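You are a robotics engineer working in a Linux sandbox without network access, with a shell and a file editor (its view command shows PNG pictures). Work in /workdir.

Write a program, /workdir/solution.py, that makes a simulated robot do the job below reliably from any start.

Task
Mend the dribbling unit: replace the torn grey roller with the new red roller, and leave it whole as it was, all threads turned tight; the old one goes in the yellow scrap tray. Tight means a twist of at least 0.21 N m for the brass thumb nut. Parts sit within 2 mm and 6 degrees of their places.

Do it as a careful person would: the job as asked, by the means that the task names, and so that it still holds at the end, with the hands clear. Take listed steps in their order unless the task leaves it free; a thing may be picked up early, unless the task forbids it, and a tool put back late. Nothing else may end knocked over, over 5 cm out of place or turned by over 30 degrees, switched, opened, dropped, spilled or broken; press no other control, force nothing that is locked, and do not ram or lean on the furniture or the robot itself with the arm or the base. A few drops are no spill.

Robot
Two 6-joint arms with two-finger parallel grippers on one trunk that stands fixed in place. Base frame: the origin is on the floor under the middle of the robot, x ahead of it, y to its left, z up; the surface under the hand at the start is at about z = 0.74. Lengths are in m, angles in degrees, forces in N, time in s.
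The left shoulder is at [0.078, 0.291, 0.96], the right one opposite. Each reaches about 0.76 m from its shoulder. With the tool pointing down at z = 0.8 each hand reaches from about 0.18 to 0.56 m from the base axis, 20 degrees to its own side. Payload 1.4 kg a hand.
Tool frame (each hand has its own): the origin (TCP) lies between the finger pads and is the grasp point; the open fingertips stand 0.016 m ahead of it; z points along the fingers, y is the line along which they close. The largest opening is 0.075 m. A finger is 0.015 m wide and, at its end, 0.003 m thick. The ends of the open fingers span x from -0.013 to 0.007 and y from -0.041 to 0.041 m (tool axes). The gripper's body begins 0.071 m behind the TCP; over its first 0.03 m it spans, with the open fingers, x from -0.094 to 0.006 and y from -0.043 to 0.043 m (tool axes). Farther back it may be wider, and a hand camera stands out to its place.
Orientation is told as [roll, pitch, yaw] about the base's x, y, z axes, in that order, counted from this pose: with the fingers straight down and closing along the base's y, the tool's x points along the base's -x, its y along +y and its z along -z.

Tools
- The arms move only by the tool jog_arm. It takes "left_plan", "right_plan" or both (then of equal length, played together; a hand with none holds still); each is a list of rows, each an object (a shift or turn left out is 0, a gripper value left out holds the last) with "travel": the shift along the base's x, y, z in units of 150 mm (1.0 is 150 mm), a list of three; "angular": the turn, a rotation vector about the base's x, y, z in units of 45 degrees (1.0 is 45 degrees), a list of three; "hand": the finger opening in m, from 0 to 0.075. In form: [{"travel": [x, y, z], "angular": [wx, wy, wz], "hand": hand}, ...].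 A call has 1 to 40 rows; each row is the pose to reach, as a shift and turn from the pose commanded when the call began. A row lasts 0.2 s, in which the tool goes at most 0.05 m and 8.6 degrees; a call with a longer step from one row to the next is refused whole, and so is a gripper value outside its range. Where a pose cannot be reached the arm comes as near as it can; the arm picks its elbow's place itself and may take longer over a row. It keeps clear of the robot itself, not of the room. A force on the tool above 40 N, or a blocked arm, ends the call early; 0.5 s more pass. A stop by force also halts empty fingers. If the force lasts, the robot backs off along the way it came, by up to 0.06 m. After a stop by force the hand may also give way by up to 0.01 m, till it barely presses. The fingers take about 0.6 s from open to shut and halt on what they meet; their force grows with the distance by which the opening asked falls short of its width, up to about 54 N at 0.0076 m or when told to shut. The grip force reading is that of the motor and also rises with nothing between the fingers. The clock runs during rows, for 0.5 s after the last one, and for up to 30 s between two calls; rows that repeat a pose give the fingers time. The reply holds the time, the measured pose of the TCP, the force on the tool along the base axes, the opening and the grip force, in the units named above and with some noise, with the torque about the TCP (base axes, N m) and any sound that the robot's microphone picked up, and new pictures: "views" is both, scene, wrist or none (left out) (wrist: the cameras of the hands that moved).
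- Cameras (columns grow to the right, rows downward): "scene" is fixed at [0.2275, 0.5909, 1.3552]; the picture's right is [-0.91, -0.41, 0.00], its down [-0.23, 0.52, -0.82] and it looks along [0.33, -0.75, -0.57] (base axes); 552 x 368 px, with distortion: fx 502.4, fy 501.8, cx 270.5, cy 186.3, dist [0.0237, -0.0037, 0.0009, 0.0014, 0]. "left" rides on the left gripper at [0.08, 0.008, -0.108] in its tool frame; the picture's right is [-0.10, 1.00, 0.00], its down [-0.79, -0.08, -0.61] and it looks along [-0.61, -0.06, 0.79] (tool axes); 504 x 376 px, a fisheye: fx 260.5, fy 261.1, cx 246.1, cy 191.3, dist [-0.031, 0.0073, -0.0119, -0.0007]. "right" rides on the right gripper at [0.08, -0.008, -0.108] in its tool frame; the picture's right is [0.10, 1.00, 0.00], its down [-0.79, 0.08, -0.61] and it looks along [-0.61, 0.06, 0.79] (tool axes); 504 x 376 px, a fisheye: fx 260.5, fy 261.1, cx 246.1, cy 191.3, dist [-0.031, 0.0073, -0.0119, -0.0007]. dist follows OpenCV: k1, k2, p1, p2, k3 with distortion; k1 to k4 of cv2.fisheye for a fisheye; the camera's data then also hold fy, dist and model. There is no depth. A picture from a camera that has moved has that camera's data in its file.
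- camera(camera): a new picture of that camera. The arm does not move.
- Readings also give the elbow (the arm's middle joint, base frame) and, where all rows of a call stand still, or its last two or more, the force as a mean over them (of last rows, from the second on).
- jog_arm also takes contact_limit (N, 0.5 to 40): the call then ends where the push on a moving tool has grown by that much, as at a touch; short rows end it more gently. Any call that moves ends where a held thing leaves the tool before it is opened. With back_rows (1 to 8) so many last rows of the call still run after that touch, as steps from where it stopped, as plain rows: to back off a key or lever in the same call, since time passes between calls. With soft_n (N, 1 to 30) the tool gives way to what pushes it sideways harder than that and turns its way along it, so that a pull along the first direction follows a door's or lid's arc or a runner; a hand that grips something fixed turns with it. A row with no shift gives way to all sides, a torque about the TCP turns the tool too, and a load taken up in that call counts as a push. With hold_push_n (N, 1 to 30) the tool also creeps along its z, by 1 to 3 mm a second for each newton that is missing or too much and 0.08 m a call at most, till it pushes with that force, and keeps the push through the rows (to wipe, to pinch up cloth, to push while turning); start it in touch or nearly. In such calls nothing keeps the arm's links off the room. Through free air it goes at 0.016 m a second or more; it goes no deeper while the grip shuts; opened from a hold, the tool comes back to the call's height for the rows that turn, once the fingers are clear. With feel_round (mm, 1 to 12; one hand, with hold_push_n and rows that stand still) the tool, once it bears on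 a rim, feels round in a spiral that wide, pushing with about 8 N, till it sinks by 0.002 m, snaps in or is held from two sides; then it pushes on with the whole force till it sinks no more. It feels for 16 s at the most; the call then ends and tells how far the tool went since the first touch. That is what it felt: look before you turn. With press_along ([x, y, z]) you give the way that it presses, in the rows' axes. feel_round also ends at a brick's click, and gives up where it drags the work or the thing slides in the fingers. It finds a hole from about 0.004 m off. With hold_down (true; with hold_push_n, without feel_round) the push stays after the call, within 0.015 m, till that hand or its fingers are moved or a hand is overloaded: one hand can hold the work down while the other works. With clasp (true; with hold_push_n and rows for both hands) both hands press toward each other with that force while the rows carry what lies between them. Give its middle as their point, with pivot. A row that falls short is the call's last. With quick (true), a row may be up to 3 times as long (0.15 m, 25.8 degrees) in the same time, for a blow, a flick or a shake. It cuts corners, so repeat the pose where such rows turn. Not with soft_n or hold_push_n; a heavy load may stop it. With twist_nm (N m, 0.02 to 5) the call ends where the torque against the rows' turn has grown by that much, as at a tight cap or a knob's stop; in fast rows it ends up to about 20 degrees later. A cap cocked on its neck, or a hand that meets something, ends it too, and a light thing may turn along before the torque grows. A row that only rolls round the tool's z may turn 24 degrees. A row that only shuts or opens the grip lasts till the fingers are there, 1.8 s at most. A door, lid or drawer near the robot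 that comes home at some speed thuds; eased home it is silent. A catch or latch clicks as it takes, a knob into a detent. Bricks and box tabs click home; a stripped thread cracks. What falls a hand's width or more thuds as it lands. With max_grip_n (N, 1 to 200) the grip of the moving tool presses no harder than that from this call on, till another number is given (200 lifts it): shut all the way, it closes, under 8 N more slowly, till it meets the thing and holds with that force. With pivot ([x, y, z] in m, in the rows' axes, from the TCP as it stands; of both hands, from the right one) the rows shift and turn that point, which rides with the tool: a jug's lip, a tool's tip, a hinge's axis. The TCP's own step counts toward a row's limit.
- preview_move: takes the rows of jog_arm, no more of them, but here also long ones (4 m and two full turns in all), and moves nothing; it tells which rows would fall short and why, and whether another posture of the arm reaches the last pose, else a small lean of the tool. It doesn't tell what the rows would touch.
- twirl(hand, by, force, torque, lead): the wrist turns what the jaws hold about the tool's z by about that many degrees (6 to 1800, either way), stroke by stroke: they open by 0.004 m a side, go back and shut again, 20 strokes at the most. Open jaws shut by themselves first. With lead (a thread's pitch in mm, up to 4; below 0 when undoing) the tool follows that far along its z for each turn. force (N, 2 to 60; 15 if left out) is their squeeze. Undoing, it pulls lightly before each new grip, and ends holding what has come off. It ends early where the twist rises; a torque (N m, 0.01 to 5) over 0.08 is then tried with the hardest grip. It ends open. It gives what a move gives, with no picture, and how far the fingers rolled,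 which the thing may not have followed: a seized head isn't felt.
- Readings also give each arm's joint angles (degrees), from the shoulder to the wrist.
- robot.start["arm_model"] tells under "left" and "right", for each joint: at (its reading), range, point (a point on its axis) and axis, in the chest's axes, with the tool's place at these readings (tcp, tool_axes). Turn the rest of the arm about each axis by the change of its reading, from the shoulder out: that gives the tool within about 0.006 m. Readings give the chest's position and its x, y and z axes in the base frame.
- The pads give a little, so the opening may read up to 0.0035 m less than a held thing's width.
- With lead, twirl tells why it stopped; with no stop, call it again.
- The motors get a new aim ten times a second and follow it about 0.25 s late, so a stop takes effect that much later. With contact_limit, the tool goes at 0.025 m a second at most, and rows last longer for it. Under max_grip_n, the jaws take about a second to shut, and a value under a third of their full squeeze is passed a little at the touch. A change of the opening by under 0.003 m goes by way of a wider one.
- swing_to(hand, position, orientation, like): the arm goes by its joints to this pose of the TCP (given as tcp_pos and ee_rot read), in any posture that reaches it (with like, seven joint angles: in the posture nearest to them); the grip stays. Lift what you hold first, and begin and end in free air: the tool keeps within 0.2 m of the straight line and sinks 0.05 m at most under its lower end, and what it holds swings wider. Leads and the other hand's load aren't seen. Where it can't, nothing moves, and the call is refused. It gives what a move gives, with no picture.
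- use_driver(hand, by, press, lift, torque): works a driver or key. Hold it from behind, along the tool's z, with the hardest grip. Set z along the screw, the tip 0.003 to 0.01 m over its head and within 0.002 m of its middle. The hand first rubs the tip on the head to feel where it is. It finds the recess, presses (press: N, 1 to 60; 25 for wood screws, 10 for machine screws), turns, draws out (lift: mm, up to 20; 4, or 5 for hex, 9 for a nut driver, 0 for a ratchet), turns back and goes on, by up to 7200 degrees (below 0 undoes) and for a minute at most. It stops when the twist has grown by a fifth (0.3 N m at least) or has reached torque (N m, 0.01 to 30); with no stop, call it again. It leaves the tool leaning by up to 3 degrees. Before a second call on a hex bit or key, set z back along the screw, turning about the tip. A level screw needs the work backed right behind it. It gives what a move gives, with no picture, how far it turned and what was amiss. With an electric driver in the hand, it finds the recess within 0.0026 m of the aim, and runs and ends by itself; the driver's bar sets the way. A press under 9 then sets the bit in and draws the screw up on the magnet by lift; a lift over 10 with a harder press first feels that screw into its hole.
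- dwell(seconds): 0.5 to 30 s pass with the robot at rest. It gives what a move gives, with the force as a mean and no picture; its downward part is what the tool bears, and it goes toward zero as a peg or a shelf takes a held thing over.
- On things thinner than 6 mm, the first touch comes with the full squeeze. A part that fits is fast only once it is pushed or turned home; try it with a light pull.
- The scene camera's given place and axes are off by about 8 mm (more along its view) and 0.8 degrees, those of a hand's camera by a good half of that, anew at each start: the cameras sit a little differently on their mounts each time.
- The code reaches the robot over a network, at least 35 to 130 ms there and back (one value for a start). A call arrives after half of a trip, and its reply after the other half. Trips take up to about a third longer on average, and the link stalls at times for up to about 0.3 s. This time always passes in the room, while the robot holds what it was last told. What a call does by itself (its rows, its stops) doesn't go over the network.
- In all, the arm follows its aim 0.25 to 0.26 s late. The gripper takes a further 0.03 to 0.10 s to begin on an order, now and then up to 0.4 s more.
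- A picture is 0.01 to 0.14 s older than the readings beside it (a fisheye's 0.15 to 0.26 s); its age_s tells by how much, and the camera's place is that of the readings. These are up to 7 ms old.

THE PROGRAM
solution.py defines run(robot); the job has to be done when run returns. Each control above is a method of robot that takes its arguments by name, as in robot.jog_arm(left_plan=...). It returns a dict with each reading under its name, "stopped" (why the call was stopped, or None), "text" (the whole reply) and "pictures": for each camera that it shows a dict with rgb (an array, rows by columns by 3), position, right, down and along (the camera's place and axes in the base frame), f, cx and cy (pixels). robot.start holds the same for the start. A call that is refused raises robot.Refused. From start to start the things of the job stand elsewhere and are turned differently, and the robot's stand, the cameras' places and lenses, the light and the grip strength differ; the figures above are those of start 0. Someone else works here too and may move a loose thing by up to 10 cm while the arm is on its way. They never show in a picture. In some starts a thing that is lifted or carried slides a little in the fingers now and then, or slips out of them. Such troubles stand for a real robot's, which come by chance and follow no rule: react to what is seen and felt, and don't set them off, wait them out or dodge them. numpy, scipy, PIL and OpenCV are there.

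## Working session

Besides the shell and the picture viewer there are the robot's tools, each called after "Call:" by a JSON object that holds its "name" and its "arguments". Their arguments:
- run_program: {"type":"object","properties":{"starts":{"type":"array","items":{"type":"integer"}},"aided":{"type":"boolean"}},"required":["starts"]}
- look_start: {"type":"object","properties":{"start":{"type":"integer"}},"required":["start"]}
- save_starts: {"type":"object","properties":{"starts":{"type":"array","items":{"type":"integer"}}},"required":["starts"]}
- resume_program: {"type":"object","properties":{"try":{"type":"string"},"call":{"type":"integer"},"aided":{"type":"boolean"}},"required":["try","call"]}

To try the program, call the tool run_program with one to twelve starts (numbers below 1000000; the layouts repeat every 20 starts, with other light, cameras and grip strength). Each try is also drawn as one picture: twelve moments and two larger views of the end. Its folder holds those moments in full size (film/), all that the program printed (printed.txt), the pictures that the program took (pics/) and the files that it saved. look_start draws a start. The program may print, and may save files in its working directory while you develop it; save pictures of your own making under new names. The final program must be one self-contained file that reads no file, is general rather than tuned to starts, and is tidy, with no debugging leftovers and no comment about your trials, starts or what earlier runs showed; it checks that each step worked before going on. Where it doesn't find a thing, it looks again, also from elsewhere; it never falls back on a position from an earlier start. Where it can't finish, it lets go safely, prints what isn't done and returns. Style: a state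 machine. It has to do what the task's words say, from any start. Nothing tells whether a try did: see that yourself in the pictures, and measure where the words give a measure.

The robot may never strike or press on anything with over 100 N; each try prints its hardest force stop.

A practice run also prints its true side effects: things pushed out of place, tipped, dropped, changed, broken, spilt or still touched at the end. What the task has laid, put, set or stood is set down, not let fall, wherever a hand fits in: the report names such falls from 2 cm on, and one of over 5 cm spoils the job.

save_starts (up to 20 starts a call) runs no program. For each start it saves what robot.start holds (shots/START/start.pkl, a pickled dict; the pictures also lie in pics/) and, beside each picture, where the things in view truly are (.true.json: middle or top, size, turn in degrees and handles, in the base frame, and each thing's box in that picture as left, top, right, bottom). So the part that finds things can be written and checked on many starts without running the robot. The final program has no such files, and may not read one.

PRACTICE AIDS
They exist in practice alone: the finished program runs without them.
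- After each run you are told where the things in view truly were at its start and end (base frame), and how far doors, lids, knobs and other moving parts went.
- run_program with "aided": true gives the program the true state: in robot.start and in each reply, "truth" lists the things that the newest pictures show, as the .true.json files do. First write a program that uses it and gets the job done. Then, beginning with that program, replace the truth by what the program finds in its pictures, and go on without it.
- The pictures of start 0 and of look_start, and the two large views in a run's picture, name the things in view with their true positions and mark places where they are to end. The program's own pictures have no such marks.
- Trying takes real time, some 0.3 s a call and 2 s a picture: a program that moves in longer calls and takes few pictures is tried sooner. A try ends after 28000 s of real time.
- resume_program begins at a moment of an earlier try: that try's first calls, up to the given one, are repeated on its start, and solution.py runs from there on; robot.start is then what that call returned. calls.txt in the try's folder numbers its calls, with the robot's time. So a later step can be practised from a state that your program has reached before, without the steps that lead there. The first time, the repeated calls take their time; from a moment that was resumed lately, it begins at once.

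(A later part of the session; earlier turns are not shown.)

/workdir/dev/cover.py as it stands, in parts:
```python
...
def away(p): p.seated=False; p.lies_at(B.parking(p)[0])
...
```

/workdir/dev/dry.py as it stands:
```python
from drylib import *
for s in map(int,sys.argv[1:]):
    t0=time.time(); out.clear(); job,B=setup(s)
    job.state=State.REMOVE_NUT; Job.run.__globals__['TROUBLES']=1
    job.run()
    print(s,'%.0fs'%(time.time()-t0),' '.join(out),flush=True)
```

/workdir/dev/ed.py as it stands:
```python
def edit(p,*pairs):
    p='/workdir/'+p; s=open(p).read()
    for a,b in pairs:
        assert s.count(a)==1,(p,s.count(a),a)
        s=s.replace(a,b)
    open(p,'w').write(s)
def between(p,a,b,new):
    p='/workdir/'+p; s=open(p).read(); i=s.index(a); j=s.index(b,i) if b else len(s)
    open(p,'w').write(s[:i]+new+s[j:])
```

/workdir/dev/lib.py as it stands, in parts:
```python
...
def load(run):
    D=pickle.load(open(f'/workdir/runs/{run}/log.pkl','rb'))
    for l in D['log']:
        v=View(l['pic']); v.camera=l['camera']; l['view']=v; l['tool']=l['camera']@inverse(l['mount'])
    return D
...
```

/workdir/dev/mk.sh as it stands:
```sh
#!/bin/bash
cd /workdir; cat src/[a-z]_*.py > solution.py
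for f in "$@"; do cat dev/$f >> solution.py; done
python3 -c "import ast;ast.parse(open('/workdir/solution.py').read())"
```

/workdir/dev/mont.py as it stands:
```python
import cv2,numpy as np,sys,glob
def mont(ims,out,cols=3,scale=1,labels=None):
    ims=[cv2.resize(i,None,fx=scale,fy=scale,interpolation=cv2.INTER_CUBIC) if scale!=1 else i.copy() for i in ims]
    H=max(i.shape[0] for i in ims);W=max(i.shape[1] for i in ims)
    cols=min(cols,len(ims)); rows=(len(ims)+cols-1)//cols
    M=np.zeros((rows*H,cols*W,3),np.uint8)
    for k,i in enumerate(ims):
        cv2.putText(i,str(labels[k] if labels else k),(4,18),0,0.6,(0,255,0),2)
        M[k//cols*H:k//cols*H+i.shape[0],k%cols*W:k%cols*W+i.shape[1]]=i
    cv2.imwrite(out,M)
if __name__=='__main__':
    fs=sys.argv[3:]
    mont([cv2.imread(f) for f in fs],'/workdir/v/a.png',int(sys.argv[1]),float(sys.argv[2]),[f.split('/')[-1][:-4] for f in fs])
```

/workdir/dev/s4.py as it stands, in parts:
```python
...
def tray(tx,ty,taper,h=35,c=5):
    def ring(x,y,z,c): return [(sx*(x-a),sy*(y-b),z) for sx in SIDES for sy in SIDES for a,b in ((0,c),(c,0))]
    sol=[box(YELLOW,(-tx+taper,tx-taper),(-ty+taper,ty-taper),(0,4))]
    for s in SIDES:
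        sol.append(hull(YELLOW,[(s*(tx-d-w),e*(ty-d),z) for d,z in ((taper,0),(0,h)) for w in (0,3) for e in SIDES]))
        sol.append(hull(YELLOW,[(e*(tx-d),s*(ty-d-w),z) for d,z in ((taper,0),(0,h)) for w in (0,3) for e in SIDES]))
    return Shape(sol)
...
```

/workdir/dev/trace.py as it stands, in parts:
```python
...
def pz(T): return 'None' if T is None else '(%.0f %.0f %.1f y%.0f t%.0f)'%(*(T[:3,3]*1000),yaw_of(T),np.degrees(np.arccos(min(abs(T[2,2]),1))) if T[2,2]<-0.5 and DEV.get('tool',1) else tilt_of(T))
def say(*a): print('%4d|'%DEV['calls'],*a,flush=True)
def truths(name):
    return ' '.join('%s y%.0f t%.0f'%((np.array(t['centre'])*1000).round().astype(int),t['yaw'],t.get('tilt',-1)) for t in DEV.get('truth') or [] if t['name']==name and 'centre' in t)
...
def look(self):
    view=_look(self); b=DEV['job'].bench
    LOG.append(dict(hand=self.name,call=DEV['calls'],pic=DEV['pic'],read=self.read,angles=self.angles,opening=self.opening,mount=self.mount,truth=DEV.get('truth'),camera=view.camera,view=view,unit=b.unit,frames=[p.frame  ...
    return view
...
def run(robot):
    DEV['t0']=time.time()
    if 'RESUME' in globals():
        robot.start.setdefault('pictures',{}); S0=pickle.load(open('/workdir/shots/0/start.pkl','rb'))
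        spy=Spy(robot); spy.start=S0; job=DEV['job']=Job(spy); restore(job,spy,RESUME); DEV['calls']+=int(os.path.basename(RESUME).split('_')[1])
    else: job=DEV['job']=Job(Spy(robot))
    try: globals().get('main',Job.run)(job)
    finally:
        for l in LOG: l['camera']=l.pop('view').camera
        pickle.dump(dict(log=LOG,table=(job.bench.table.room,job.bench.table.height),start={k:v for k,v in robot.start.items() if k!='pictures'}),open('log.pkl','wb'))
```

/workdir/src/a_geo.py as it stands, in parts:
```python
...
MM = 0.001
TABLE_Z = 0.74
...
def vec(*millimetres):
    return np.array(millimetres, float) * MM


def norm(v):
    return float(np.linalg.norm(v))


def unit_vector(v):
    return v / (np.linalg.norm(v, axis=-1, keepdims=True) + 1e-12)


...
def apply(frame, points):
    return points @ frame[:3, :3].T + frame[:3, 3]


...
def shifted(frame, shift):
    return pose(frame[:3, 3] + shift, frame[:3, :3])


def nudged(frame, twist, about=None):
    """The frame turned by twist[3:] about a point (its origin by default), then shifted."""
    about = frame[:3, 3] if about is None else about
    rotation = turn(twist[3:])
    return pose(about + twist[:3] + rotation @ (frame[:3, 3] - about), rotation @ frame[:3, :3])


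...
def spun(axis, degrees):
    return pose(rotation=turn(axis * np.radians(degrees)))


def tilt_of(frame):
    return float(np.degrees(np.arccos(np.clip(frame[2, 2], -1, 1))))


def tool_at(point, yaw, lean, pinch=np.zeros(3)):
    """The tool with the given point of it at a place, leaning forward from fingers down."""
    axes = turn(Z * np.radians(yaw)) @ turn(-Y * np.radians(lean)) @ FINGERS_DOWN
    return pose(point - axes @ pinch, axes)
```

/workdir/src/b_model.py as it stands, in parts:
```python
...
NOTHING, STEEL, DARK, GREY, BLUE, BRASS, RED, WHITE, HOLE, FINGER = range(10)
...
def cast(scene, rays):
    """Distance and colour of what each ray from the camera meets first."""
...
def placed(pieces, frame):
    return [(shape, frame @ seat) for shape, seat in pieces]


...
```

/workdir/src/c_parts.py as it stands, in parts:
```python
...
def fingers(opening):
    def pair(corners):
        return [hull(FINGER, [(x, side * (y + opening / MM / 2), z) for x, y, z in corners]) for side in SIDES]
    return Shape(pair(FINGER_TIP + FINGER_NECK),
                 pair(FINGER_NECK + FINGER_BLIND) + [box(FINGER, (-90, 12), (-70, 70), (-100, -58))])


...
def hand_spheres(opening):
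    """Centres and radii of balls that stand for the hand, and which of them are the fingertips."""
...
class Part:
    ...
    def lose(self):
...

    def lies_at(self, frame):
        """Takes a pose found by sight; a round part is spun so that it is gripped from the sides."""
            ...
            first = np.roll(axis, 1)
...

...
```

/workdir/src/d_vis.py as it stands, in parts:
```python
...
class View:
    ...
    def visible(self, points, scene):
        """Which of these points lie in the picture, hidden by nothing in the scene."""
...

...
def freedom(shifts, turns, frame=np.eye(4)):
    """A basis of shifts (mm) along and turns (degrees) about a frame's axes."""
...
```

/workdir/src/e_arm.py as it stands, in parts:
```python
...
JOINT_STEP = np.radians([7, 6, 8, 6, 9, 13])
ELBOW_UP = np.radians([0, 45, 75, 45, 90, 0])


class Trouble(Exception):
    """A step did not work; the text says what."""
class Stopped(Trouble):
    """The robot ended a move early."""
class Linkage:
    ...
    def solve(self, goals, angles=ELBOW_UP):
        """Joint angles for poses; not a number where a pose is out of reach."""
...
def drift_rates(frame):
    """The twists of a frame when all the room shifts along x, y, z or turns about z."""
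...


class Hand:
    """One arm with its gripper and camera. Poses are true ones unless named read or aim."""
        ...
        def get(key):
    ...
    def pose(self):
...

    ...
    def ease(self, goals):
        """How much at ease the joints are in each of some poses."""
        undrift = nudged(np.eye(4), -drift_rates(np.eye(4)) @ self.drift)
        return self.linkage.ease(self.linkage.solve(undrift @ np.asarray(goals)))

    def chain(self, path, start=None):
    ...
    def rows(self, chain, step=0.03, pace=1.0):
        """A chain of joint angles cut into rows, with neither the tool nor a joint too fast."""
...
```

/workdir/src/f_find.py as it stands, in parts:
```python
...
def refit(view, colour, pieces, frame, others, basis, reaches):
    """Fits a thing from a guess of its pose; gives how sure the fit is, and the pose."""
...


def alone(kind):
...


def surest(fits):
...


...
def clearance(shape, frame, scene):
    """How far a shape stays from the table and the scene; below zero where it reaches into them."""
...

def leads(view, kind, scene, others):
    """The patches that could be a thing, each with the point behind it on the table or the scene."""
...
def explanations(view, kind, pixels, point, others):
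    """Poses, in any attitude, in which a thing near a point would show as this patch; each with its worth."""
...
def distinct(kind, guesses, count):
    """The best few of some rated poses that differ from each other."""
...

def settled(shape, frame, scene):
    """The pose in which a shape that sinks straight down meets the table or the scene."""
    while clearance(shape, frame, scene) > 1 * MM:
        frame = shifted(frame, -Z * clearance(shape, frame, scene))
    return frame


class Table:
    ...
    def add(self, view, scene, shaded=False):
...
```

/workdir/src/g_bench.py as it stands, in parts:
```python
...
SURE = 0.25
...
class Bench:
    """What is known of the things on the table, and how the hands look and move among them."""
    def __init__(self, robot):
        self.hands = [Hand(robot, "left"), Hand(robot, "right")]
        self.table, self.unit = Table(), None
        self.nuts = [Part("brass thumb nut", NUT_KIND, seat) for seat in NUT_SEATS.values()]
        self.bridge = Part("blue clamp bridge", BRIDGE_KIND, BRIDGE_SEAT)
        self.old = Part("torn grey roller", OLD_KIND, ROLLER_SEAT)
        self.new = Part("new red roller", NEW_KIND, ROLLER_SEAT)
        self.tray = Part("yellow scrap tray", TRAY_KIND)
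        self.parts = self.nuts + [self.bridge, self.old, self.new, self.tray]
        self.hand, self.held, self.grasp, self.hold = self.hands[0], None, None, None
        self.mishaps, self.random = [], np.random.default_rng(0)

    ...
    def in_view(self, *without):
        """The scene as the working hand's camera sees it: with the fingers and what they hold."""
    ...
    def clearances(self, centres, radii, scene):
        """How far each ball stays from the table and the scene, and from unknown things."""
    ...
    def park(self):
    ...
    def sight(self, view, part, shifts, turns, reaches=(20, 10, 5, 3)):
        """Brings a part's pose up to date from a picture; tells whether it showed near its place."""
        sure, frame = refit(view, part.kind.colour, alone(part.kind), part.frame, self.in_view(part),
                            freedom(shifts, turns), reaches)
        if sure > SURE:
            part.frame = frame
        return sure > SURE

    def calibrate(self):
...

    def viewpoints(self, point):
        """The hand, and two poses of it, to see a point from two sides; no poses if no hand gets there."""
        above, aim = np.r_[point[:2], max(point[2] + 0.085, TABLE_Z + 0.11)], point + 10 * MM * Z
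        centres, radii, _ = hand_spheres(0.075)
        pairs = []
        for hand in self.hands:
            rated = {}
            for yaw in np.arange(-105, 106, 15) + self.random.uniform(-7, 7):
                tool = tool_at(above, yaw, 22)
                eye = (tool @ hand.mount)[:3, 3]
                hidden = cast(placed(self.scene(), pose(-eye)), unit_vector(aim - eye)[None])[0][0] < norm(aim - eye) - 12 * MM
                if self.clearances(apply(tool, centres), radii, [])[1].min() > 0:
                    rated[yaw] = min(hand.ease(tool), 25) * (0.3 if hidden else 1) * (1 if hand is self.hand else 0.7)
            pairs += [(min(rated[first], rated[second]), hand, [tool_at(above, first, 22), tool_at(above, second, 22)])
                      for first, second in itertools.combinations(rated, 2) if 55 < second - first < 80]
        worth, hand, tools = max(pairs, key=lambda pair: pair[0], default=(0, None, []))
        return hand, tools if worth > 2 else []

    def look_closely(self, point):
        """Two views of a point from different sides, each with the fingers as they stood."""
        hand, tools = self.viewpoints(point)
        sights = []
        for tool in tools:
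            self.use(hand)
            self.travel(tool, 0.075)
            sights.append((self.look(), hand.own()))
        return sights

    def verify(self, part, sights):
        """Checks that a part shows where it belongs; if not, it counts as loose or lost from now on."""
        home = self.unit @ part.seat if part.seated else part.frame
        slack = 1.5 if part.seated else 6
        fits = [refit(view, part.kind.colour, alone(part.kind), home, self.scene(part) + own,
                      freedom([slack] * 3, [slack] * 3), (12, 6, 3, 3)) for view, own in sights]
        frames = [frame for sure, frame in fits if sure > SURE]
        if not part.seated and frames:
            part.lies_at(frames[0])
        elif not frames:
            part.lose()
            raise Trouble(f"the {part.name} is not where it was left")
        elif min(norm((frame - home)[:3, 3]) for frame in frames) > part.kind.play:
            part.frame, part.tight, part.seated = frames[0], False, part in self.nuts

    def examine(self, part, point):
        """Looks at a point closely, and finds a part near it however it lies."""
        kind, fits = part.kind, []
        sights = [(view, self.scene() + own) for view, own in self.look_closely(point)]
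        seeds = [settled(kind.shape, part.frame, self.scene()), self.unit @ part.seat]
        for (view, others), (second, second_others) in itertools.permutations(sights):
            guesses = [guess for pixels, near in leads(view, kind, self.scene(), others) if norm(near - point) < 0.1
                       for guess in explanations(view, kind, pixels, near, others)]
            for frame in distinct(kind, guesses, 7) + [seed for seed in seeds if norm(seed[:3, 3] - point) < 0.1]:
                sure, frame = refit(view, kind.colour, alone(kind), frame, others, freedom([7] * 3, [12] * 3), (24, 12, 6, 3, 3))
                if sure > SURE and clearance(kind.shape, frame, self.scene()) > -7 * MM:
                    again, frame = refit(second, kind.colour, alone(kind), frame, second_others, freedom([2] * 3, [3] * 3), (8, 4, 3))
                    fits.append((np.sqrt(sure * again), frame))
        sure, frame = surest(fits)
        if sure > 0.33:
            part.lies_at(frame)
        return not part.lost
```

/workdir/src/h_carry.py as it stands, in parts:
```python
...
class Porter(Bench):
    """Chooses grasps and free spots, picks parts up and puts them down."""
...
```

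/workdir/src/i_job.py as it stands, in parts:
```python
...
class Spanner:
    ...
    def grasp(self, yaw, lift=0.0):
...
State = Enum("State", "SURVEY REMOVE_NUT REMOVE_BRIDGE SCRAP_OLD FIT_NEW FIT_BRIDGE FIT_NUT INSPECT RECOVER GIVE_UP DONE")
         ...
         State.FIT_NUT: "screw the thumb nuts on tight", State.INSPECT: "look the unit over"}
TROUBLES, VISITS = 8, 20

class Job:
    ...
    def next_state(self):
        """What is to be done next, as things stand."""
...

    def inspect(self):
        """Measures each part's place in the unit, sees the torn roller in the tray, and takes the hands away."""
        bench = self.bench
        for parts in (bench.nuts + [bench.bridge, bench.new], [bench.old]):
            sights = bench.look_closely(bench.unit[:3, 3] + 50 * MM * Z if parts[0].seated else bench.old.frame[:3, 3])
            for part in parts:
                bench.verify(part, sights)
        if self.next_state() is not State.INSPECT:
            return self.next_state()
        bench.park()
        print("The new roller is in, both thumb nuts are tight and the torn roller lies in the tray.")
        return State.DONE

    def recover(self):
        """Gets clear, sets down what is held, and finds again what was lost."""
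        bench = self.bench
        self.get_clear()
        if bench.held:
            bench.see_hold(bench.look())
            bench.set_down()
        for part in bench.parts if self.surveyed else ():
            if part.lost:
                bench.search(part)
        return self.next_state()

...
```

```bash
cd /workdir/dev && python3 - <<'E'
from ed import *
edit('src/e_arm.py',
('''        """How much at ease the joints are in each of some poses."""
        undrift = nudged(np.eye(4), -drift_rates(np.eye(4)) @ self.drift)
        return self.linkage.ease(self.linkage.solve(undrift @ np.asarray(goals)))
''','''        """How much at ease the joints are in each of some poses, and the hand clear of the robot's body."""
        goals = nudged(np.eye(4), -drift_rates(np.eye(4)) @ self.drift) @ np.asarray(goals)
        ahead = goals[..., 0, 3] - 0.05 * goals[..., 0, 2] - BODY_FRONT
        return np.minimum(self.linkage.ease(self.linkage.solve(goals)), ahead / (2 * MM))
'''),
("ELBOW_UP = np.radians([0, 45, 75, 45, 90, 0])\n","ELBOW_UP = np.radians([0, 45, 75, 45, 90, 0])\nBODY_FRONT = 0.2\n"))
edit('src/g_bench.py',
('''        sure, frame = refit(view, part.kind.colour, alone(part.kind), part.frame, self.in_view(part),
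                            freedom(shifts, turns), reaches)
        if sure > SURE:
            part.frame = frame
        return sure > SURE
''','''        others = self.in_view(part)
        sure, frame = refit(view, part.kind.colour, alone(part.kind), part.frame, others, freedom(shifts, turns), reaches)
        if sure > SURE:
            part.frame = frame
        return sure > SURE or view.visible(apply(part.frame, part.kind.shape.points), others).mean() < 0.3
'''),
('''"""Brings a part's pose up to date from a picture; tells whether it showed near its place."""''','''"""Brings a part's pose up to date from a picture; false if it should show near its place and does not."""'''),
("self.parts = self.nuts + [self.bridge, self.old, self.new, self.tray]","self.parts = self.nuts + [self.bridge, self.old, self.new, self.tray]"))
between('src/g_bench.py','    def viewpoints(self','    def look_closely','''    def viewpoints(self, point):
        """The hand, and two poses of it, to see a point from two sides; no poses if no hand gets there."""
        above, aim = np.r_[point[:2], max(point[2] + 0.085, TABLE_Z + 0.11)], point + 10 * MM * Z
        centres, radii, _ = hand_spheres(0.075)
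        yaws, pairs = np.arange(-105, 106, 15) + self.random.uniform(-7, 7), []
        for hand, (lean, back, worth) in itertools.product(self.hands, ((22, 0, 1), (38, 0.04, 0.7), (2, -0.01, 0.5))):
            tools, rated = [shifted(tool_at(above, yaw, lean), -back * spun(Z, yaw)[:3, 0]) for yaw in yaws], {}
            for index, (tool, ease) in enumerate(zip(tools, hand.ease(tools))):
                eye = (tool @ hand.mount)[:3, 3]
                hidden = cast(placed(self.scene(), pose(-eye)), unit_vector(aim - eye)[None])[0][0] < norm(aim - eye) - 12 * MM
                if ease > 4 and self.clearances(apply(tool, centres), radii, [])[1].min() > 0:
                    rated[index] = min(ease, 25) * worth * (0.3 if hidden else 1) * (1 if hand is self.hand else 0.7)
            pairs += [(min(rated[first], rated[second]) * min(second - first, 4), hand, [tools[first], tools[second]])
                      for first, second in itertools.combinations(rated, 2) if 2 <= second - first <= 5]
        return max(pairs, key=lambda pair: pair[0], default=(0, None, []))[1:]

''')
between('src/g_bench.py','    def verify(self',None,'''    def verify(self, part, sights):
        """Checks that a part shows where it belongs; if not, it counts as loose or lost from now on."""
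        home = self.unit @ part.seat if part.seated else part.frame
        slack = 1.5 if part.seated else 6
        fits = [refit(view, part.kind.colour, alone(part.kind), home, self.scene(part) + own,
                      freedom([slack] * 3, [slack] * 3), (12, 6, 3, 3)) for view, own in sights]
        frames = [frame for sure, frame in fits if sure > SURE]
        if not frames:
            part.lose()
            raise Trouble(f"the {part.name} is not where it was left")
        if not part.seated or min(norm((frame - home)[:3, 3]) for frame in frames) > part.kind.play:
            self.found(part, frames[0])

    def found(self, part, frame):
        """Takes in where a part was seen, and whether that is in its seat."""
        kind, seat = part.kind, self.unit @ part.seat
        seat = shifted(seat, Z * np.clip((frame - seat)[2, 3], 0, kind.thread))
        askew = (frame - seat)[:3, :3] @ (np.eye(3) if kind.axis is None else kind.axis)
        part.seated, part.tight = norm((frame - seat)[:3, 3]) < kind.play and norm(askew) < 0.12, False
        part.lies_at(seat if part.seated else frame)

    def examine(self, part, point):
        """Looks at a point closely, and finds a part near it however it lies."""
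        kind, scene = part.kind, self.scene()
        sights = [(view, scene + own) for view, own in self.look_closely(point)]
        seeds = [seed for seed in (settled(kind.shape, part.frame, scene), self.unit @ part.seat) if norm(seed[:3, 3] - point) < 0.1]
        fits = []
        for first, second in itertools.permutations(sights):
            guesses = [guess for pixels, near in leads(first[0], kind, scene, first[1]) if norm(near - point) < 0.1
                       for guess in explanations(first[0], kind, pixels, near, first[1])]
            fits += [cross_check(kind, frame, first, second, scene) for frame in distinct(kind, guesses, 7) + seeds]
        if surest(fits)[0] > 0:
            fits += [cross_check(kind, surest(fits)[1] @ twin, *pair, scene)
                     for twin in kind.twins for pair in itertools.permutations(sights)]
        sure, frame = surest(fits)
        if sure > (SURE if kind.colour == GREY else 0.31):
            self.found(part, frame)
        return not part.lost
''')
edit('src/f_find.py',
('''def settled(shape''','''def cross_check(kind, frame, first, second, scene):
    """Fits a guess to one view, then to another; gives how sure that is, less if it floats or sinks, and the pose."""
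    sure, frame = refit(first[0], kind.colour, alone(kind), frame, first[1], freedom([7] * 3, [12] * 3), (24, 12, 6, 3, 3))
    if sure < 0.8 * SURE or clearance(kind.shape, frame, scene) < -7 * MM:
        return 0.0, frame
    again, frame = refit(second[0], kind.colour, alone(kind), frame, second[1], freedom([2] * 3, [3] * 3), (8, 4, 3))
    return np.sqrt(sure * again) * np.interp(abs(clearance(kind.shape, frame, scene)), vec(2, 6), (1, 0.75)), frame


def settled(shape'''))
between('src/i_job.py','    def inspect(self','    def recover','''    def inspect(self):
        """Measures each part's place in the unit, sees the torn roller in the tray, and takes the hands away."""
        bench = self.bench
        sights = bench.look_closely(bench.unit[:3, 3] + 50 * MM * Z)
        for part in bench.nuts + [bench.bridge, bench.new]:
            bench.verify(part, sights)
        try:
            bench.verify(bench.old, bench.look_closely(bench.old.frame[:3, 3]))
        except Trouble:
            bench.tray.lose()
            raise
        if self.next_state() is not State.INSPECT:
            return self.next_state() if self.visits[State.INSPECT] < INSPECTIONS else State.GIVE_UP
        bench.park()
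        print("The new roller is in, both thumb nuts are tight and the torn roller lies in the tray.")
        return State.DONE

''')
edit('src/i_job.py',("TROUBLES, VISITS = 8, 20","TROUBLES, VISITS, INSPECTIONS = 8, 20, 3"),
("for part in bench.parts if self.surveyed else ():","for part in reversed(bench.parts) if self.surveyed else ():"))
E
cat > q2.py <<'E'
# offline examine on logged pairs
from lib import *
import time
D=load(sys.argv[1]); L=D['log']
for k,l in enumerate(L):
    if any(l['lost']): print(k,l['call'],l['hand'],l['lost'],(l['tool'][:3,3]*1000).round(),[(t['name'][:9],(np.array(t['centre'])*1000).round().tolist(),t.get('tilt')) for t in l['truth'] or [] if 'nut' in t['name']])
E
python3 q2.py 024_start4 | cut -c1-260; grep -n -E "examine|DROP" ../runs/024_start4/printed.txt | cut -c1-220
```

```text
4 137 right [True, False, False, False, False, False] [498.   6. 856.] [('brass thu', [507.0, 102.0, 803.0], 0), ('brass thu', [345.0, -96.0, 753.0], 90)]
5 140 right [True, False, False, False, False, False] [ 360. -121.  849.] [('brass thu', [507.0, 102.0, 803.0], 0), ('brass thu', [345.0, -96.0, 753.0], 90)]
6 143 right [True, False, False, False, False, False] [ 357. -118.  850.] [('brass thu', [507.0, 102.0, 803.0], 0), ('brass thu', [345.0, -96.0, 753.0], 90)]
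16 191 right [True, False, False, False, False, False] [ 349. -113.  853.] [('brass thu', [507.0, 102.0, 803.0], 0), ('brass thu', [360.0, -98.0, 753.0], 90)]
17 194 right [True, False, False, False, False, False] [ 368. -100.  853.] [('brass thu', [507.0, 102.0, 803.0], 0), ('brass thu', [360.0, -98.0, 753.0], 90)]
18 197 right [True, False, False, False, False, False] [367. -99. 850.] [('brass thu', [507.0, 102.0, 803.0], 0), ('brass thu', [360.0, -98.0, 753.0], 90)]
29 239 right [True, False, False, False, False, False] [514. -10. 856.] [('brass thu', [507.0, 102.0, 803.0], 0), ('brass thu', [515.0, -85.0, 747.0], 180)]
30 242 right [True, False, False, False, False, False] [524. -83. 851.] [('brass thu', [507.0, 102.0, 803.0], 0), ('brass thu', [515.0, -85.0, 747.0], 180)]
31 245 right [True, False, False, False, False, False] [525. -85. 851.] [('brass thu', [507.0, 102.0, 803.0], 0), ('brass thu', [515.0, -85.0, 747.0], 180)]
48 312 left [True, False, False, False, False, False] [485.  24. 855.] [('brass thu', [507.0, 102.0, 803.0], 0), ('brass thu', [486.0, 24.0, 799.0], 31)]
49 315 left [True, False, False, False, False, False] [499.  20. 880.] [('brass thu', [507.0, 102.0, 803.0], 0), ('brass thu', [486.0, 24.0, 799.0], 31)]
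50 318 left [True, False, False, False, False, False] [499.  22. 878.] [('brass thu', [507.0, 102.0, 803.0], 0), ('brass thu', [486.0, 24.0, 799.0], 31)]
61 360 left [True, False, False, False, False, False] [461.  26. 853.] [('brass thu', [507.0, 102.0, 803.0], 0), ('brass thu', [455.0, 22.0, 755.0], 180)]
62 363 left [True, False, False, False, False, False] [459.  17. 851.] [('brass thu', [507.0, 102.0, 803.0], 0), ('brass thu', [455.0, 22.0, 755.0], 180)]
63 366 left [True, False, False, False, False, False] [458.  17. 848.] [('brass thu', [507.0, 102.0, 803.0], 0), ('brass thu', [455.0, 22.0, 755.0], 180)]
65 374 right [True, False, False, False, False, False] [454.  23. 853.] [('brass thu', [507.0, 102.0, 803.0], 0), ('brass thu', [455.0, 22.0, 755.0], 180)]
66 377 right [True, False, False, False, False, False] [465.  13. 849.] [('brass thu', [507.0, 102.0, 803.0], 0), ('brass thu', [455.0, 22.0, 755.0], 180)]
67 380 right [True, False, False, False, False, False] [466.  13. 849.] [('brass thu', [507.0, 102.0, 803.0], 0), ('brass thu', [455.0, 22.0, 755.0], 180)]
16: 133| ######## DROP 1 (503 2 820.0 y-29 t0) [507 102 803] y-90 t0 [345 -96 753] y-4 t90
44: 143|   examine True [358.9 -118.2 740.0] (350 -92 753.8 y87 t91) [507 102 803] y-90 t0 [345 -96 753] y-4 t90 26s
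147: 197|   examine True [367.6 -99.9 740.0] (365 -92 755.6 y87 t97) [507 102 803] y-90 t0 [360 -98 753] y172 t90 23s
197: 235| ######## DROP 2 (518 -11 820.0 y31 t0) [507 102 803] y-90 t0 [515 -85 747] y138 t180
229: 245|   examine True [525.3 -86.2 740.0] (522 -86 753.1 y164 t2) [507 102 803] y-90 t0 [515 -85 747] y138 t180 24s
312: 308| ######## DROP 3 (490 24 830.0 y1 t0) [507 102 803] y-90 t0 [486  24 799] y-145 t31
355: 318|   examine True [500.2 22.1 794.7] (495 24 793.2 y8 t32) [507 102 803] y-90 t0 [486  24 799] y-145 t31 23s
402: 356| ######## DROP 4 (460 19 830.0 y-89 t0) [507 102 803] y-90 t0 [455  22 755] y-91 t180
443: 366|   examine True [458.5 16.0 747.0] (461 21 763.3 y99 t2) [507 102 803] y-90 t0 [455  22 755] y-91 t180 24s
497: 380|   examine True [466.9 11.4 747.0] (460 20 763.2 y165 t1) [507 102 803] y-90 t0 [455  22 755] y-91 t180 27s
```

```bash
cd /workdir/dev && cat > exam.py <<'E'
# offline examine on logged pairs: run, then calls of the second view
from lib import *
import time
D=load(sys.argv[1]); L=D['log']
class R: pass
r=R(); r.start=pickle.load(open('/workdir/shots/0/start.pkl','rb'))
_cc=cross_check; F=[]
def cross_check(*a):
    s,T=_cc(*a); F.append((s,T)); return s,T
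Bench.examine.__globals__['cross_check']=cross_check
for call in map(int,sys.argv[2:]):
    k=[i for i,l in enumerate(L) if l['call']==call][0]; l=L[k]; B=Porter(r); B.unit=l['unit']
    for p,f,lo,se in zip(B.parts,l['frames'],l['lost'],l['seated']): p.frame,p.lost,p.seated=f,lo,se
    part=[p for p in reversed(B.parts) if p.lost][0]
    B.look_closely=lambda pt:[(x['view'],[(fingers(x['opening']),x['tool'])]) for x in L[k-1:k+1]]
    F.clear(); t0=time.time(); pt=l['tool'][:3,3]*[1,1,0]+Z*max(l['tool'][2,3]-0.1,0.74); ok=B.examine(part,pt)
    out=[]
    for s,T in sorted(F,key=lambda x:-x[0]):
        d=(*(T[:3,3]*1000).round().astype(int).tolist(),int(tilt_of(T)))
        if s>0 and all(np.abs(np.subtract(d,e[1])*[1,1,1,.3]).max()>3 for e in out): out.append((round(float(s),2),d))
    print(call,part.name,ok,part.seated,'%.0fs'%(time.time()-t0),out[:4],[((np.array(t['centre'])*1000).round().astype(int).tolist(),t.get('tilt')) for t in l['truth'] or [] if t['name']==part.name])
E
export OMP_NUM_THREADS=1 OPENBLAS_NUM_THREADS=1; grep -h "examine" ../runs/023_start?/printed.txt ../runs/022_start?/printed.txt | cut -c1-200; python3 exam.py 024_start4 143 197 245 > /tmp/a.txt 2>&1 & python3 exam.py 024_start4 318 366 380; wait; cat /tmp/a.txt
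```

```text
 204|   examine True [511.1 102.1 810.8] (512 102 800.3 y1 t0) [507 102 809] y134 t0 [444 -87 747] y145 t0 26s
 299|   examine True [377.7 73.0 740.0] (376 66 752.3 y-93 t1) [361  73 753] y173 t18 29s
 478|   examine True [432.2 -55.7 740.0] (424 -52 740.9 y0 t0) [401 -47 747] y121 t0 [ 507 -102  803] y85 t0 28s
318 brass thumb nut True False 28s [(0.68, (495, 24, 793, 31)), (0.53, (485, 22, 810, 147)), (0.37, (500, 22, 797, 68)), (0.32, (482, 25, 805, 116))] [([507, 102, 803], 0), ([486, 24, 799], 31)]
366 brass thumb nut True False 23s [(0.51, (461, 22, 764, 177)), (0.4, (460, 24, 746, 13)), (0.38, (462, 13, 746, 47)), (0.36, (464, 18, 745, 29))] [([507, 102, 803], 0), ([455, 22, 755], 180)]
380 brass thumb nut True False 24s [(0.54, (460, 20, 762, 177)), (0.46, (460, 20, 744, 1)), (0.39, (466, 23, 746, 46)), (0.39, (463, 19, 745, 28))] [([507, 102, 803], 0), ([455, 22, 755], 180)]
143 brass thumb nut True False 19s [(0.37, (351, -93, 755, 89)), (0.21, (349, -110, 756, 84)), (0.19, (353, -97, 748, 57)), (0.17, (348, -97, 760, 120))] [([507, 102, 803], 0), ([345, -96, 753], 90)]
197 brass thumb nut True False 23s [(0.41, (367, -95, 753, 91)), (0.41, (364, -93, 757, 96)), (0.28, (366, -112, 751, 83)), (0.17, (369, -101, 747, 46))] [([507, 102, 803], 0), ([360, -98, 753], 90)]
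245 brass thumb nut True False 22s [(0.65, (522, -86, 753, 178)), (0.43, (523, -86, 734, 0)), (0.41, (521, -88, 755, 165)), (0.37, (518, -83, 753, 151))] [([507, 102, 803], 0), ([515, -85, 747], 180)]
```

```bash
cd /workdir/dev && cat > chaos.py <<'E'

CH={'n':0,'armed':None,'done':set(),'rng':None}
CHANCE=globals().get('CHANCE',{'brass':0.2,'blue':0.5,'torn':0.5,'new':0.5}); MOST=globals().get('MOST',3)
_lift0=Porter.lift
def lift(self,part,grasp,h):
    _lift0(self,part,grasp,h)
    if CH['rng'] is None: CH['rng']=np.random.default_rng(int(self.hand.robot.start['pictures']['scene']['rgb'].astype(int).sum())+globals().get('SALT',0))
    key=(id(part),DEV['job'].task); rng=CH['rng']; CH['armed']=None
    if key not in CH['done'] and CH['n']<MOST and rng.random()<CHANCE[part.name.split()[0]]:
        CH['armed']=rng.choice([0,rng.random(),rng.random(),1]); CH['n']+=1
    CH['done'].add(key)
Porter.lift=lift
_play0=Hand.play
def play(self,rows,opening=None,**o):
    b=DEV['job'].bench
    if CH['armed'] is not None and b.held and len(rows)>4:
        share,CH['armed']=CH['armed'],None; k=int(share*len(rows))
        if k: _play0(self,rows[:k],opening,**o)
        _play0(self,[self.target]*2,b.grasp.width+0.008); self.look()
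        say('######## DROP %.2f'%share,b.held.name,pz(self.pose@b.hold),truths(b.held.name)); raise Stopped('dropped')
    return _play0(self,rows,opening,**o)
Hand.play=play
E
cat > rep.sh <<'E'
#!/bin/bash
for d in "$@"; do echo "#### $d"; grep -E "====>|Trying|DROP|examine|   !|Traceback|Error|Not done|Letting|wring|The new" /workdir/runs/$d/printed.txt | cut -c1-${W:-210}; done
E
chmod +x rep.sh; export OMP_NUM_THREADS=1 OPENBLAS_NUM_THREADS=1; python3 dry.py 7 2>&1 | cut -c1-400 & python3 dry.py 15 2>&1 | cut -c1-400; wait; ./mk.sh trace.py chaos.py
```

```text
The new roller is in, both thumb nuts are tight and the torn roller lies in the tray.
7 28s [l -80 25] brass thu l (552 49 815 y-10 l30) t-0 m0 >(430 41 760 y-10 l30) t-0 m16 [l -75 45] brass thu l (552 152 815 y5 l30) t-0 m1 >(475 235 760 y5 l30) t-0 m16 blue clam l (552 100 814 y-0 l30) t-0 m16 >(370 85 768 y-0 l30) t-0 m16 
   torn grey r (524 112 785 y90 l37) t-17 m5 >(550 -131 764 y90 l33) t-0 m15 
   new red r l (399 253 761 y-74 l25) t-0 m16 >(524 119 786 y-90 l30) t17 m12 blue clam l (370 85 768 y-0 l30) t-0 m16 >(552 100 814 y-0 l30) t-0 m16 brass thu l (431 43 760 y-30 l30) t-0 m16 >(554 52 821 y-60 l30) t0 m16 [l -75 25] brass thu l (475 235 760 y-0 l30) t-0 m16 >(554 156 821 y-60 l30) t0 m16 [l -75 45]
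The new roller is in, both thumb nuts are tight and the torn roller lies in the tray.
15 34s [l -85 35] brass thu l (502 98 815 y-5 l30) t-0 m1 >(380 90 760 y-5 l30) t-0 m16 [l -70 50] brass thu l (502 201 815 y10 l30) t-0 m0 >(380 209 760 y10 l30) t-0 m16 blue clam l (502 150 814 y-0 l30) t-0 m16 >(320 150 768 y0 l30) t-0 m16 
   torn grey l (474 170 785 y-90 l37) t17 m11 >(488 -76 764 y-55 l33) t0 m15 
   new red r l (603 362 761 y13 l25) t-0 m16 >(400 328 761 y90 l25) t-0 m16 
   new red r l (400 333 761 y-90 l14) t0 m14 >(476 168 786 y-90 l14) t0 m14 blue clam l (320 150 768 y0 l30) t-0 m16 >(502 150 814 y0 l30) t-0 m16 brass thu l (382 94 760 y-60 l30) t0 m16 >(504 102 821 y-60 l30) t0 m16 [l -85 35] brass thu l (380 210 760 y0 l30) t-0 m16 >(504 206 821 y-60 l30) t0 m16 [l -70 50]
```

Call:
{"name": "run_program", "arguments": {"starts": [7,5], "aided": true}}

```text
start 7: the program ran to its end; ended at 1695 s after 701 calls; force stops 0; side effects: none; picture: runs/027_start7/film.png
truly, at the start (base frame, m): new red roller middle [0.404, 0.235, 0.753], turned -74.0 degrees; blue clamp bridge middle [0.541, 0.1, 0.797], turned -90.0 degrees; brass thumb nut middle [0.557, 0.152, 0.803], turned -90.0 degrees; brass thumb nut middle [0.557, 0.048, 0.803], turned -90.0 degrees; torn grey roller middle [0.526, 0.1, 0.778], turned -90.0 degrees; yellow scrap tray top [0.55, -0.16, 0.744], turned -90.0 degrees; sponge middle [0.29, 0.32, 0.756]; yellow scrap tray middle [0.55, -0.16, 0.757], turned -90.0 degrees; orange ball middle [0.54, 0.45, 0.765], turned -90.0 degrees
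truly, at the end (base frame, m): new red roller middle [0.526, 0.1, 0.778], turned -90.0 degrees; blue clamp bridge middle [0.541, 0.1, 0.797], turned -89.0 degrees; brass thumb nut middle [0.557, 0.152, 0.803], turned 89.0 degrees; brass thumb nut middle [0.557, 0.048, 0.803], turned -86.0 degrees; torn grey roller middle [0.55, -0.145, 0.757], turned -91.0 degrees; yellow scrap tray top [0.55, -0.159, 0.744], turned -90.0 degrees; sponge middle [0.29, 0.32, 0.756]; orange ball middle [0.54, 0.45, 0.765], turned -90.0 degrees; yellow scrap tray middle [0.55, -0.159, 0.757], turned -90.0 degrees
0 0.6 0.0] o27.0 F[-6.7 1.0 0.2] Tz0.05 [557 152 803] y-130 t0 [557  48 803] y-86 t0 8s
 670|   stroke 122  h0.0 l (557 159 814.5 y-76 t30) lag [-0.2 0.7 -1.1] o26.1 F[-4.1 -0.2 0.7] Tz-0.07 [557 152 803] y106 t0 [557  48 803] y-86 t0 12s
 673|    ! jog_arm ['stopped in row 3 (left hand): the torque grew by the amount asked; the commanded pose is now the measured one']
 674|   stroke 4 STOP h0.0 l (555 150 814.8 y42 t30) lag [-0.1 0.6 0.1] o26.8 F[5.9 -3.3 2.8] Tz0.11 [557 152 803] y102 t0 [557  48 803] y-86 t0 7s
 684|   wring 0.52 3 -3 6 20 19 28 35 37 47 55 l (552 152 814.7 y16 t30) lag [-1.2 0.4 -0.6] o25.8 F[4.6 -3.0 0.5] Tz0.55 [557 152 803] y89 t0 [557  48 803] y-86 t0 14s
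 687|   rise l (552 152 843.7 y13 t30) lag [-0.3 -0.2 -0.9] o37.9 F[2.3 -1.0 -1.3] Tz0.02 1s
 687| ==========> INSPECT 1667s
 688|   travel l (541 99 875.4 y-45 t22) lag [-0.8 -1.6 0.4] o75.1 F[-1.1 0.7 1.4] Tz0.00 1s
 690|     learn l 0.54 n445 [0.3 0.3 0.9 -0.2 -0.3 0.0]
 691|   travel l (543 101 875.1 y16 t22) lag [0.5 -0.2 0.1] o75.1 F[-2.3 1.6 -1.0] Tz-0.02 2s
 693|     learn l 0.60 n542 [1.1 0.4 0.3 -0.2 0.2 0.0]
 693|     refit c5 0.53 m0.65 (560 49 795.9 y1 t0) [-0.0 0.1 -0.1 0.1 -0.1 0.0]
 693|     refit c5 0.58 m0.66 (560 49 795.6 y1 t1) [0.1 -0.2 -0.4 0.1 0.6 0.0]
 693|     refit c5 0.49 m0.57 (559 153 795.7 y1 t0) [0.2 -0.0 -0.3 -0.1 0.3 -0.0]
 693|     refit c5 0.53 m0.65 (558 153 795.8 y1 t1) [-0.0 -0.2 -0.2 -0.1 0.6 -0.0]
 693|     refit c4 0.54 m0.56 (560 100 785.4 y1 t1) [0.9 -0.5 -0.6 -0.5 -0.8 0.3]
 693|     refit c4 0.63 m0.64 (559 101 785.7 y2 t1) [0.4 0.4 -0.3 0.6 0.2 1.0]
 693|     refit c6 0.61 m0.62 (528 100 775.8 y0 t0) [0.5 -0.7 -2.2 0.1 0.0 -0.2]
 693|     refit c6 0.67 m0.67 (529 101 775.7 y-0 t1) [0.8 0.8 -2.3 -1.4 -0.0 -1.1]
 694|   travel l (238 359 971.0 y-0 t5) lag [-2.4 -1.1 1.0] o75.1 F[1.3 1.1 1.1] Tz0.01 5s
 695|   travel r (553 -145 850.9 y-24 t22) lag [0.5 -0.4 0.9] o74.7 F[-0.3 -0.6 1.6] Tz0.03 3s
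 697|     learn r 0.74 n136 [2.6 0.4 2.0 0.6 -0.2 -0.2]
 698|   travel r (553 -144 849.1 y37 t22) lag [0.6 0.3 -0.9] o74.7 F[1.0 0.8 -0.4] Tz-0.01 2s
 700|     learn r 0.66 n285 [-0.6 2.6 -1.4 -0.4 0.1 0.2]
 700|     refit c3 0.35 m0.41 (555 -146 755.4 y-1 t1) [2.9 -0.8 -0.7 -1.2 0.0 -0.9]
 700|     refit c3 0.31 m0.34 (556 -143 754.9 y-3 t5) [3.6 2.2 -1.1 -5.5 0.0 -3.4]
 701|   travel r (238 -360 970.5 y0 t4) lag [-1.8 -0.3 0.5] o74.7 F[2.2 -0.3 0.8] Tz-0.02 4s
The new roller is in, both thumb nuts are tight and the torn roller lies in the tray.

start 5: the program ran to its end; ended at 1672 s after 692 calls; force stops 0; side effects: none; picture: runs/027_start5/film.png
truly, at the start (base frame, m): new red roller middle [0.583, 0.031, 0.753], turned -87.0 degrees; blue clamp bridge middle [0.491, 0.1, 0.797], turned -90.0 degrees; brass thumb nut middle [0.507, 0.152, 0.803], turned -90.0 degrees; brass thumb nut middle [0.507, 0.048, 0.803], turned -90.0 degrees; torn grey roller middle [0.476, 0.1, 0.778], turned -90.0 degrees; yellow scrap tray top [0.5, -0.16, 0.744], turned -90.0 degrees; sponge middle [0.24, 0.32, 0.756]; yellow scrap tray middle [0.5, -0.16, 0.757], turned -90.0 degrees; orange ball middle [0.49, 0.45, 0.765], turned -90.0 degrees
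truly, at the end (base frame, m): new red roller middle [0.476, 0.1, 0.778], turned -90.0 degrees; blue clamp bridge middle [0.492, 0.1, 0.797], turned -90.0 degrees; brass thumb nut middle [0.507, 0.152, 0.803], turned 119.0 degrees; brass thumb nut middle [0.507, 0.048, 0.803], turned -32.0 degrees; torn grey roller middle [0.5, -0.145, 0.757], turned -91.0 degrees; yellow scrap tray top [0.5, -0.16, 0.744], turned -90.0 degrees; sponge middle [0.24, 0.32, 0.756]; orange ball middle [0.49, 0.45, 0.765], turned -90.0 degrees; yellow scrap tray middle [0.5, -0.16, 0.757], turned -90.0 degrees
 121  h0.3 l (513 160 814.5 y-76 t30) lag [-0.4 0.9 -1.4] o26.2 F[-5.5 -0.4 0.3] Tz0.04 [507 152 803] y-111 t0 [507  48 803] y-32 t0 9s
 661|   stroke 121  h0.0 l (513 161 815.2 y-77 t30) lag [-1.2 1.0 -0.4] o26.0 F[-0.9 1.1 2.0] Tz-0.02 [507 152 803] y134 t0 [507  48 803] y-32 t0 8s
 664|    ! jog_arm ['stopped in row 3 (left hand): the torque grew by the amount asked; the commanded pose is now the measured one']
 665|   stroke 4 STOP h0.0 l (511 152 814.3 y40 t30) lag [-0.1 0.9 -0.0] o27.1 F[4.6 -2.9 2.9] Tz0.28 [507 152 803] y129 t0 [507  48 803] y-32 t0 6s
 675|   wring 0.46 0 2 31 23 22 33 39 45 43 50 l (508 154 814.5 y15 t30) lag [-1.8 0.4 -0.7] o26.2 F[1.3 -1.2 2.3] Tz0.50 [507 152 803] y119 t0 [507  48 803] y-32 t0 14s
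 678|   rise l (509 153 845.3 y12 t30) lag [0.1 -0.1 0.8] o38.2 F[1.7 -1.0 -1.5] Tz-0.01 1s
 678| ==========> INSPECT 1686s
 679|   travel l (502 101 875.1 y-85 t22) lag [0.5 -0.9 0.1] o74.8 F[-6.1 2.4 0.5] Tz-0.02 2s
 681|     learn l 0.56 n391 [-0.5 -0.8 1.2 -0.2 -0.3 -0.3]
 682|   travel l (500 103 874.1 y-24 t22) lag [-1.4 1.6 -0.9] o74.8 F[5.1 -2.6 -0.2] Tz-0.03 2s
 684|     learn l 0.56 n444 [-0.3 0.7 0.2 -0.1 -0.1 0.0]
 684|     refit c5 0.53 m0.64 (522 51 795.9 y4 t0) [-0.3 0.3 -0.1 0.1 -0.0 -0.0]
 684|     refit c5 0.49 m0.61 (522 51 795.8 y4 t0) [-0.4 -0.0 -0.2 0.1 0.1 0.0]
 684|     refit c5 0.53 m0.59 (515 155 795.4 y4 t1) [-0.1 -0.1 -0.6 -0.2 -0.6 0.0]
 684|     refit c5 0.51 m0.58 (515 155 795.6 y4 t0) [-0.1 0.2 -0.4 0.1 0.1 -0.0]
 684|     refit c4 0.54 m0.55 (519 103 786.7 y4 t1) [0.4 -0.2 0.7 0.4 -0.9 -0.0]
 684|     refit c4 0.64 m0.65 (520 102 785.6 y4 t1) [0.8 -0.5 -0.4 -0.5 -0.6 -0.4]
 684|     refit c6 0.51 m0.55 (488 101 777.7 y4 t1) [-0.2 0.5 -0.3 0.5 0.0 -0.5]
 684|     refit c6 0.56 m0.57 (488 101 776.4 y4 t0) [0.6 0.1 -1.6 0.4 0.0 -0.2]
 685|   travel l (239 360 971.3 y-0 t5) lag [-0.5 -0.2 1.3] o74.8 F[1.0 0.8 -0.2] Tz0.04 4s
 686|   travel r (528 -143 847.0 y-44 t22) lag [-3.1 0.3 -3.0] o75.2 F[3.7 1.0 1.1] Tz0.00 2s
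 689|   travel r (532 -143 848.3 y17 t22) lag [0.9 0.3 -1.7] o75.2 F[-0.8 0.7 -1.6] Tz0.00 2s
 691|     learn r 0.63 n318 [-1.0 0.1 0.5 -0.1 -0.1 0.0]
 691|     refit c3 0.33 m0.39 (531 -145 752.9 y3 t1) [-0.6 -2.0 -2.0 -1.4 -0.1 -1.1]
 691|     refit c3 0.34 m0.41 (531 -143 755.6 y3 t1) [-0.5 -0.1 0.7 -1.0 -0.1 -0.9]
 692|   travel r (237 -359 969.7 y0 t5) lag [-2.8 1.1 -0.3] o75.2 F[0.6 0.0 1.3] Tz0.00 3s
The new roller is in, both thumb nuts are tight and the torn roller lies in the tray.
```

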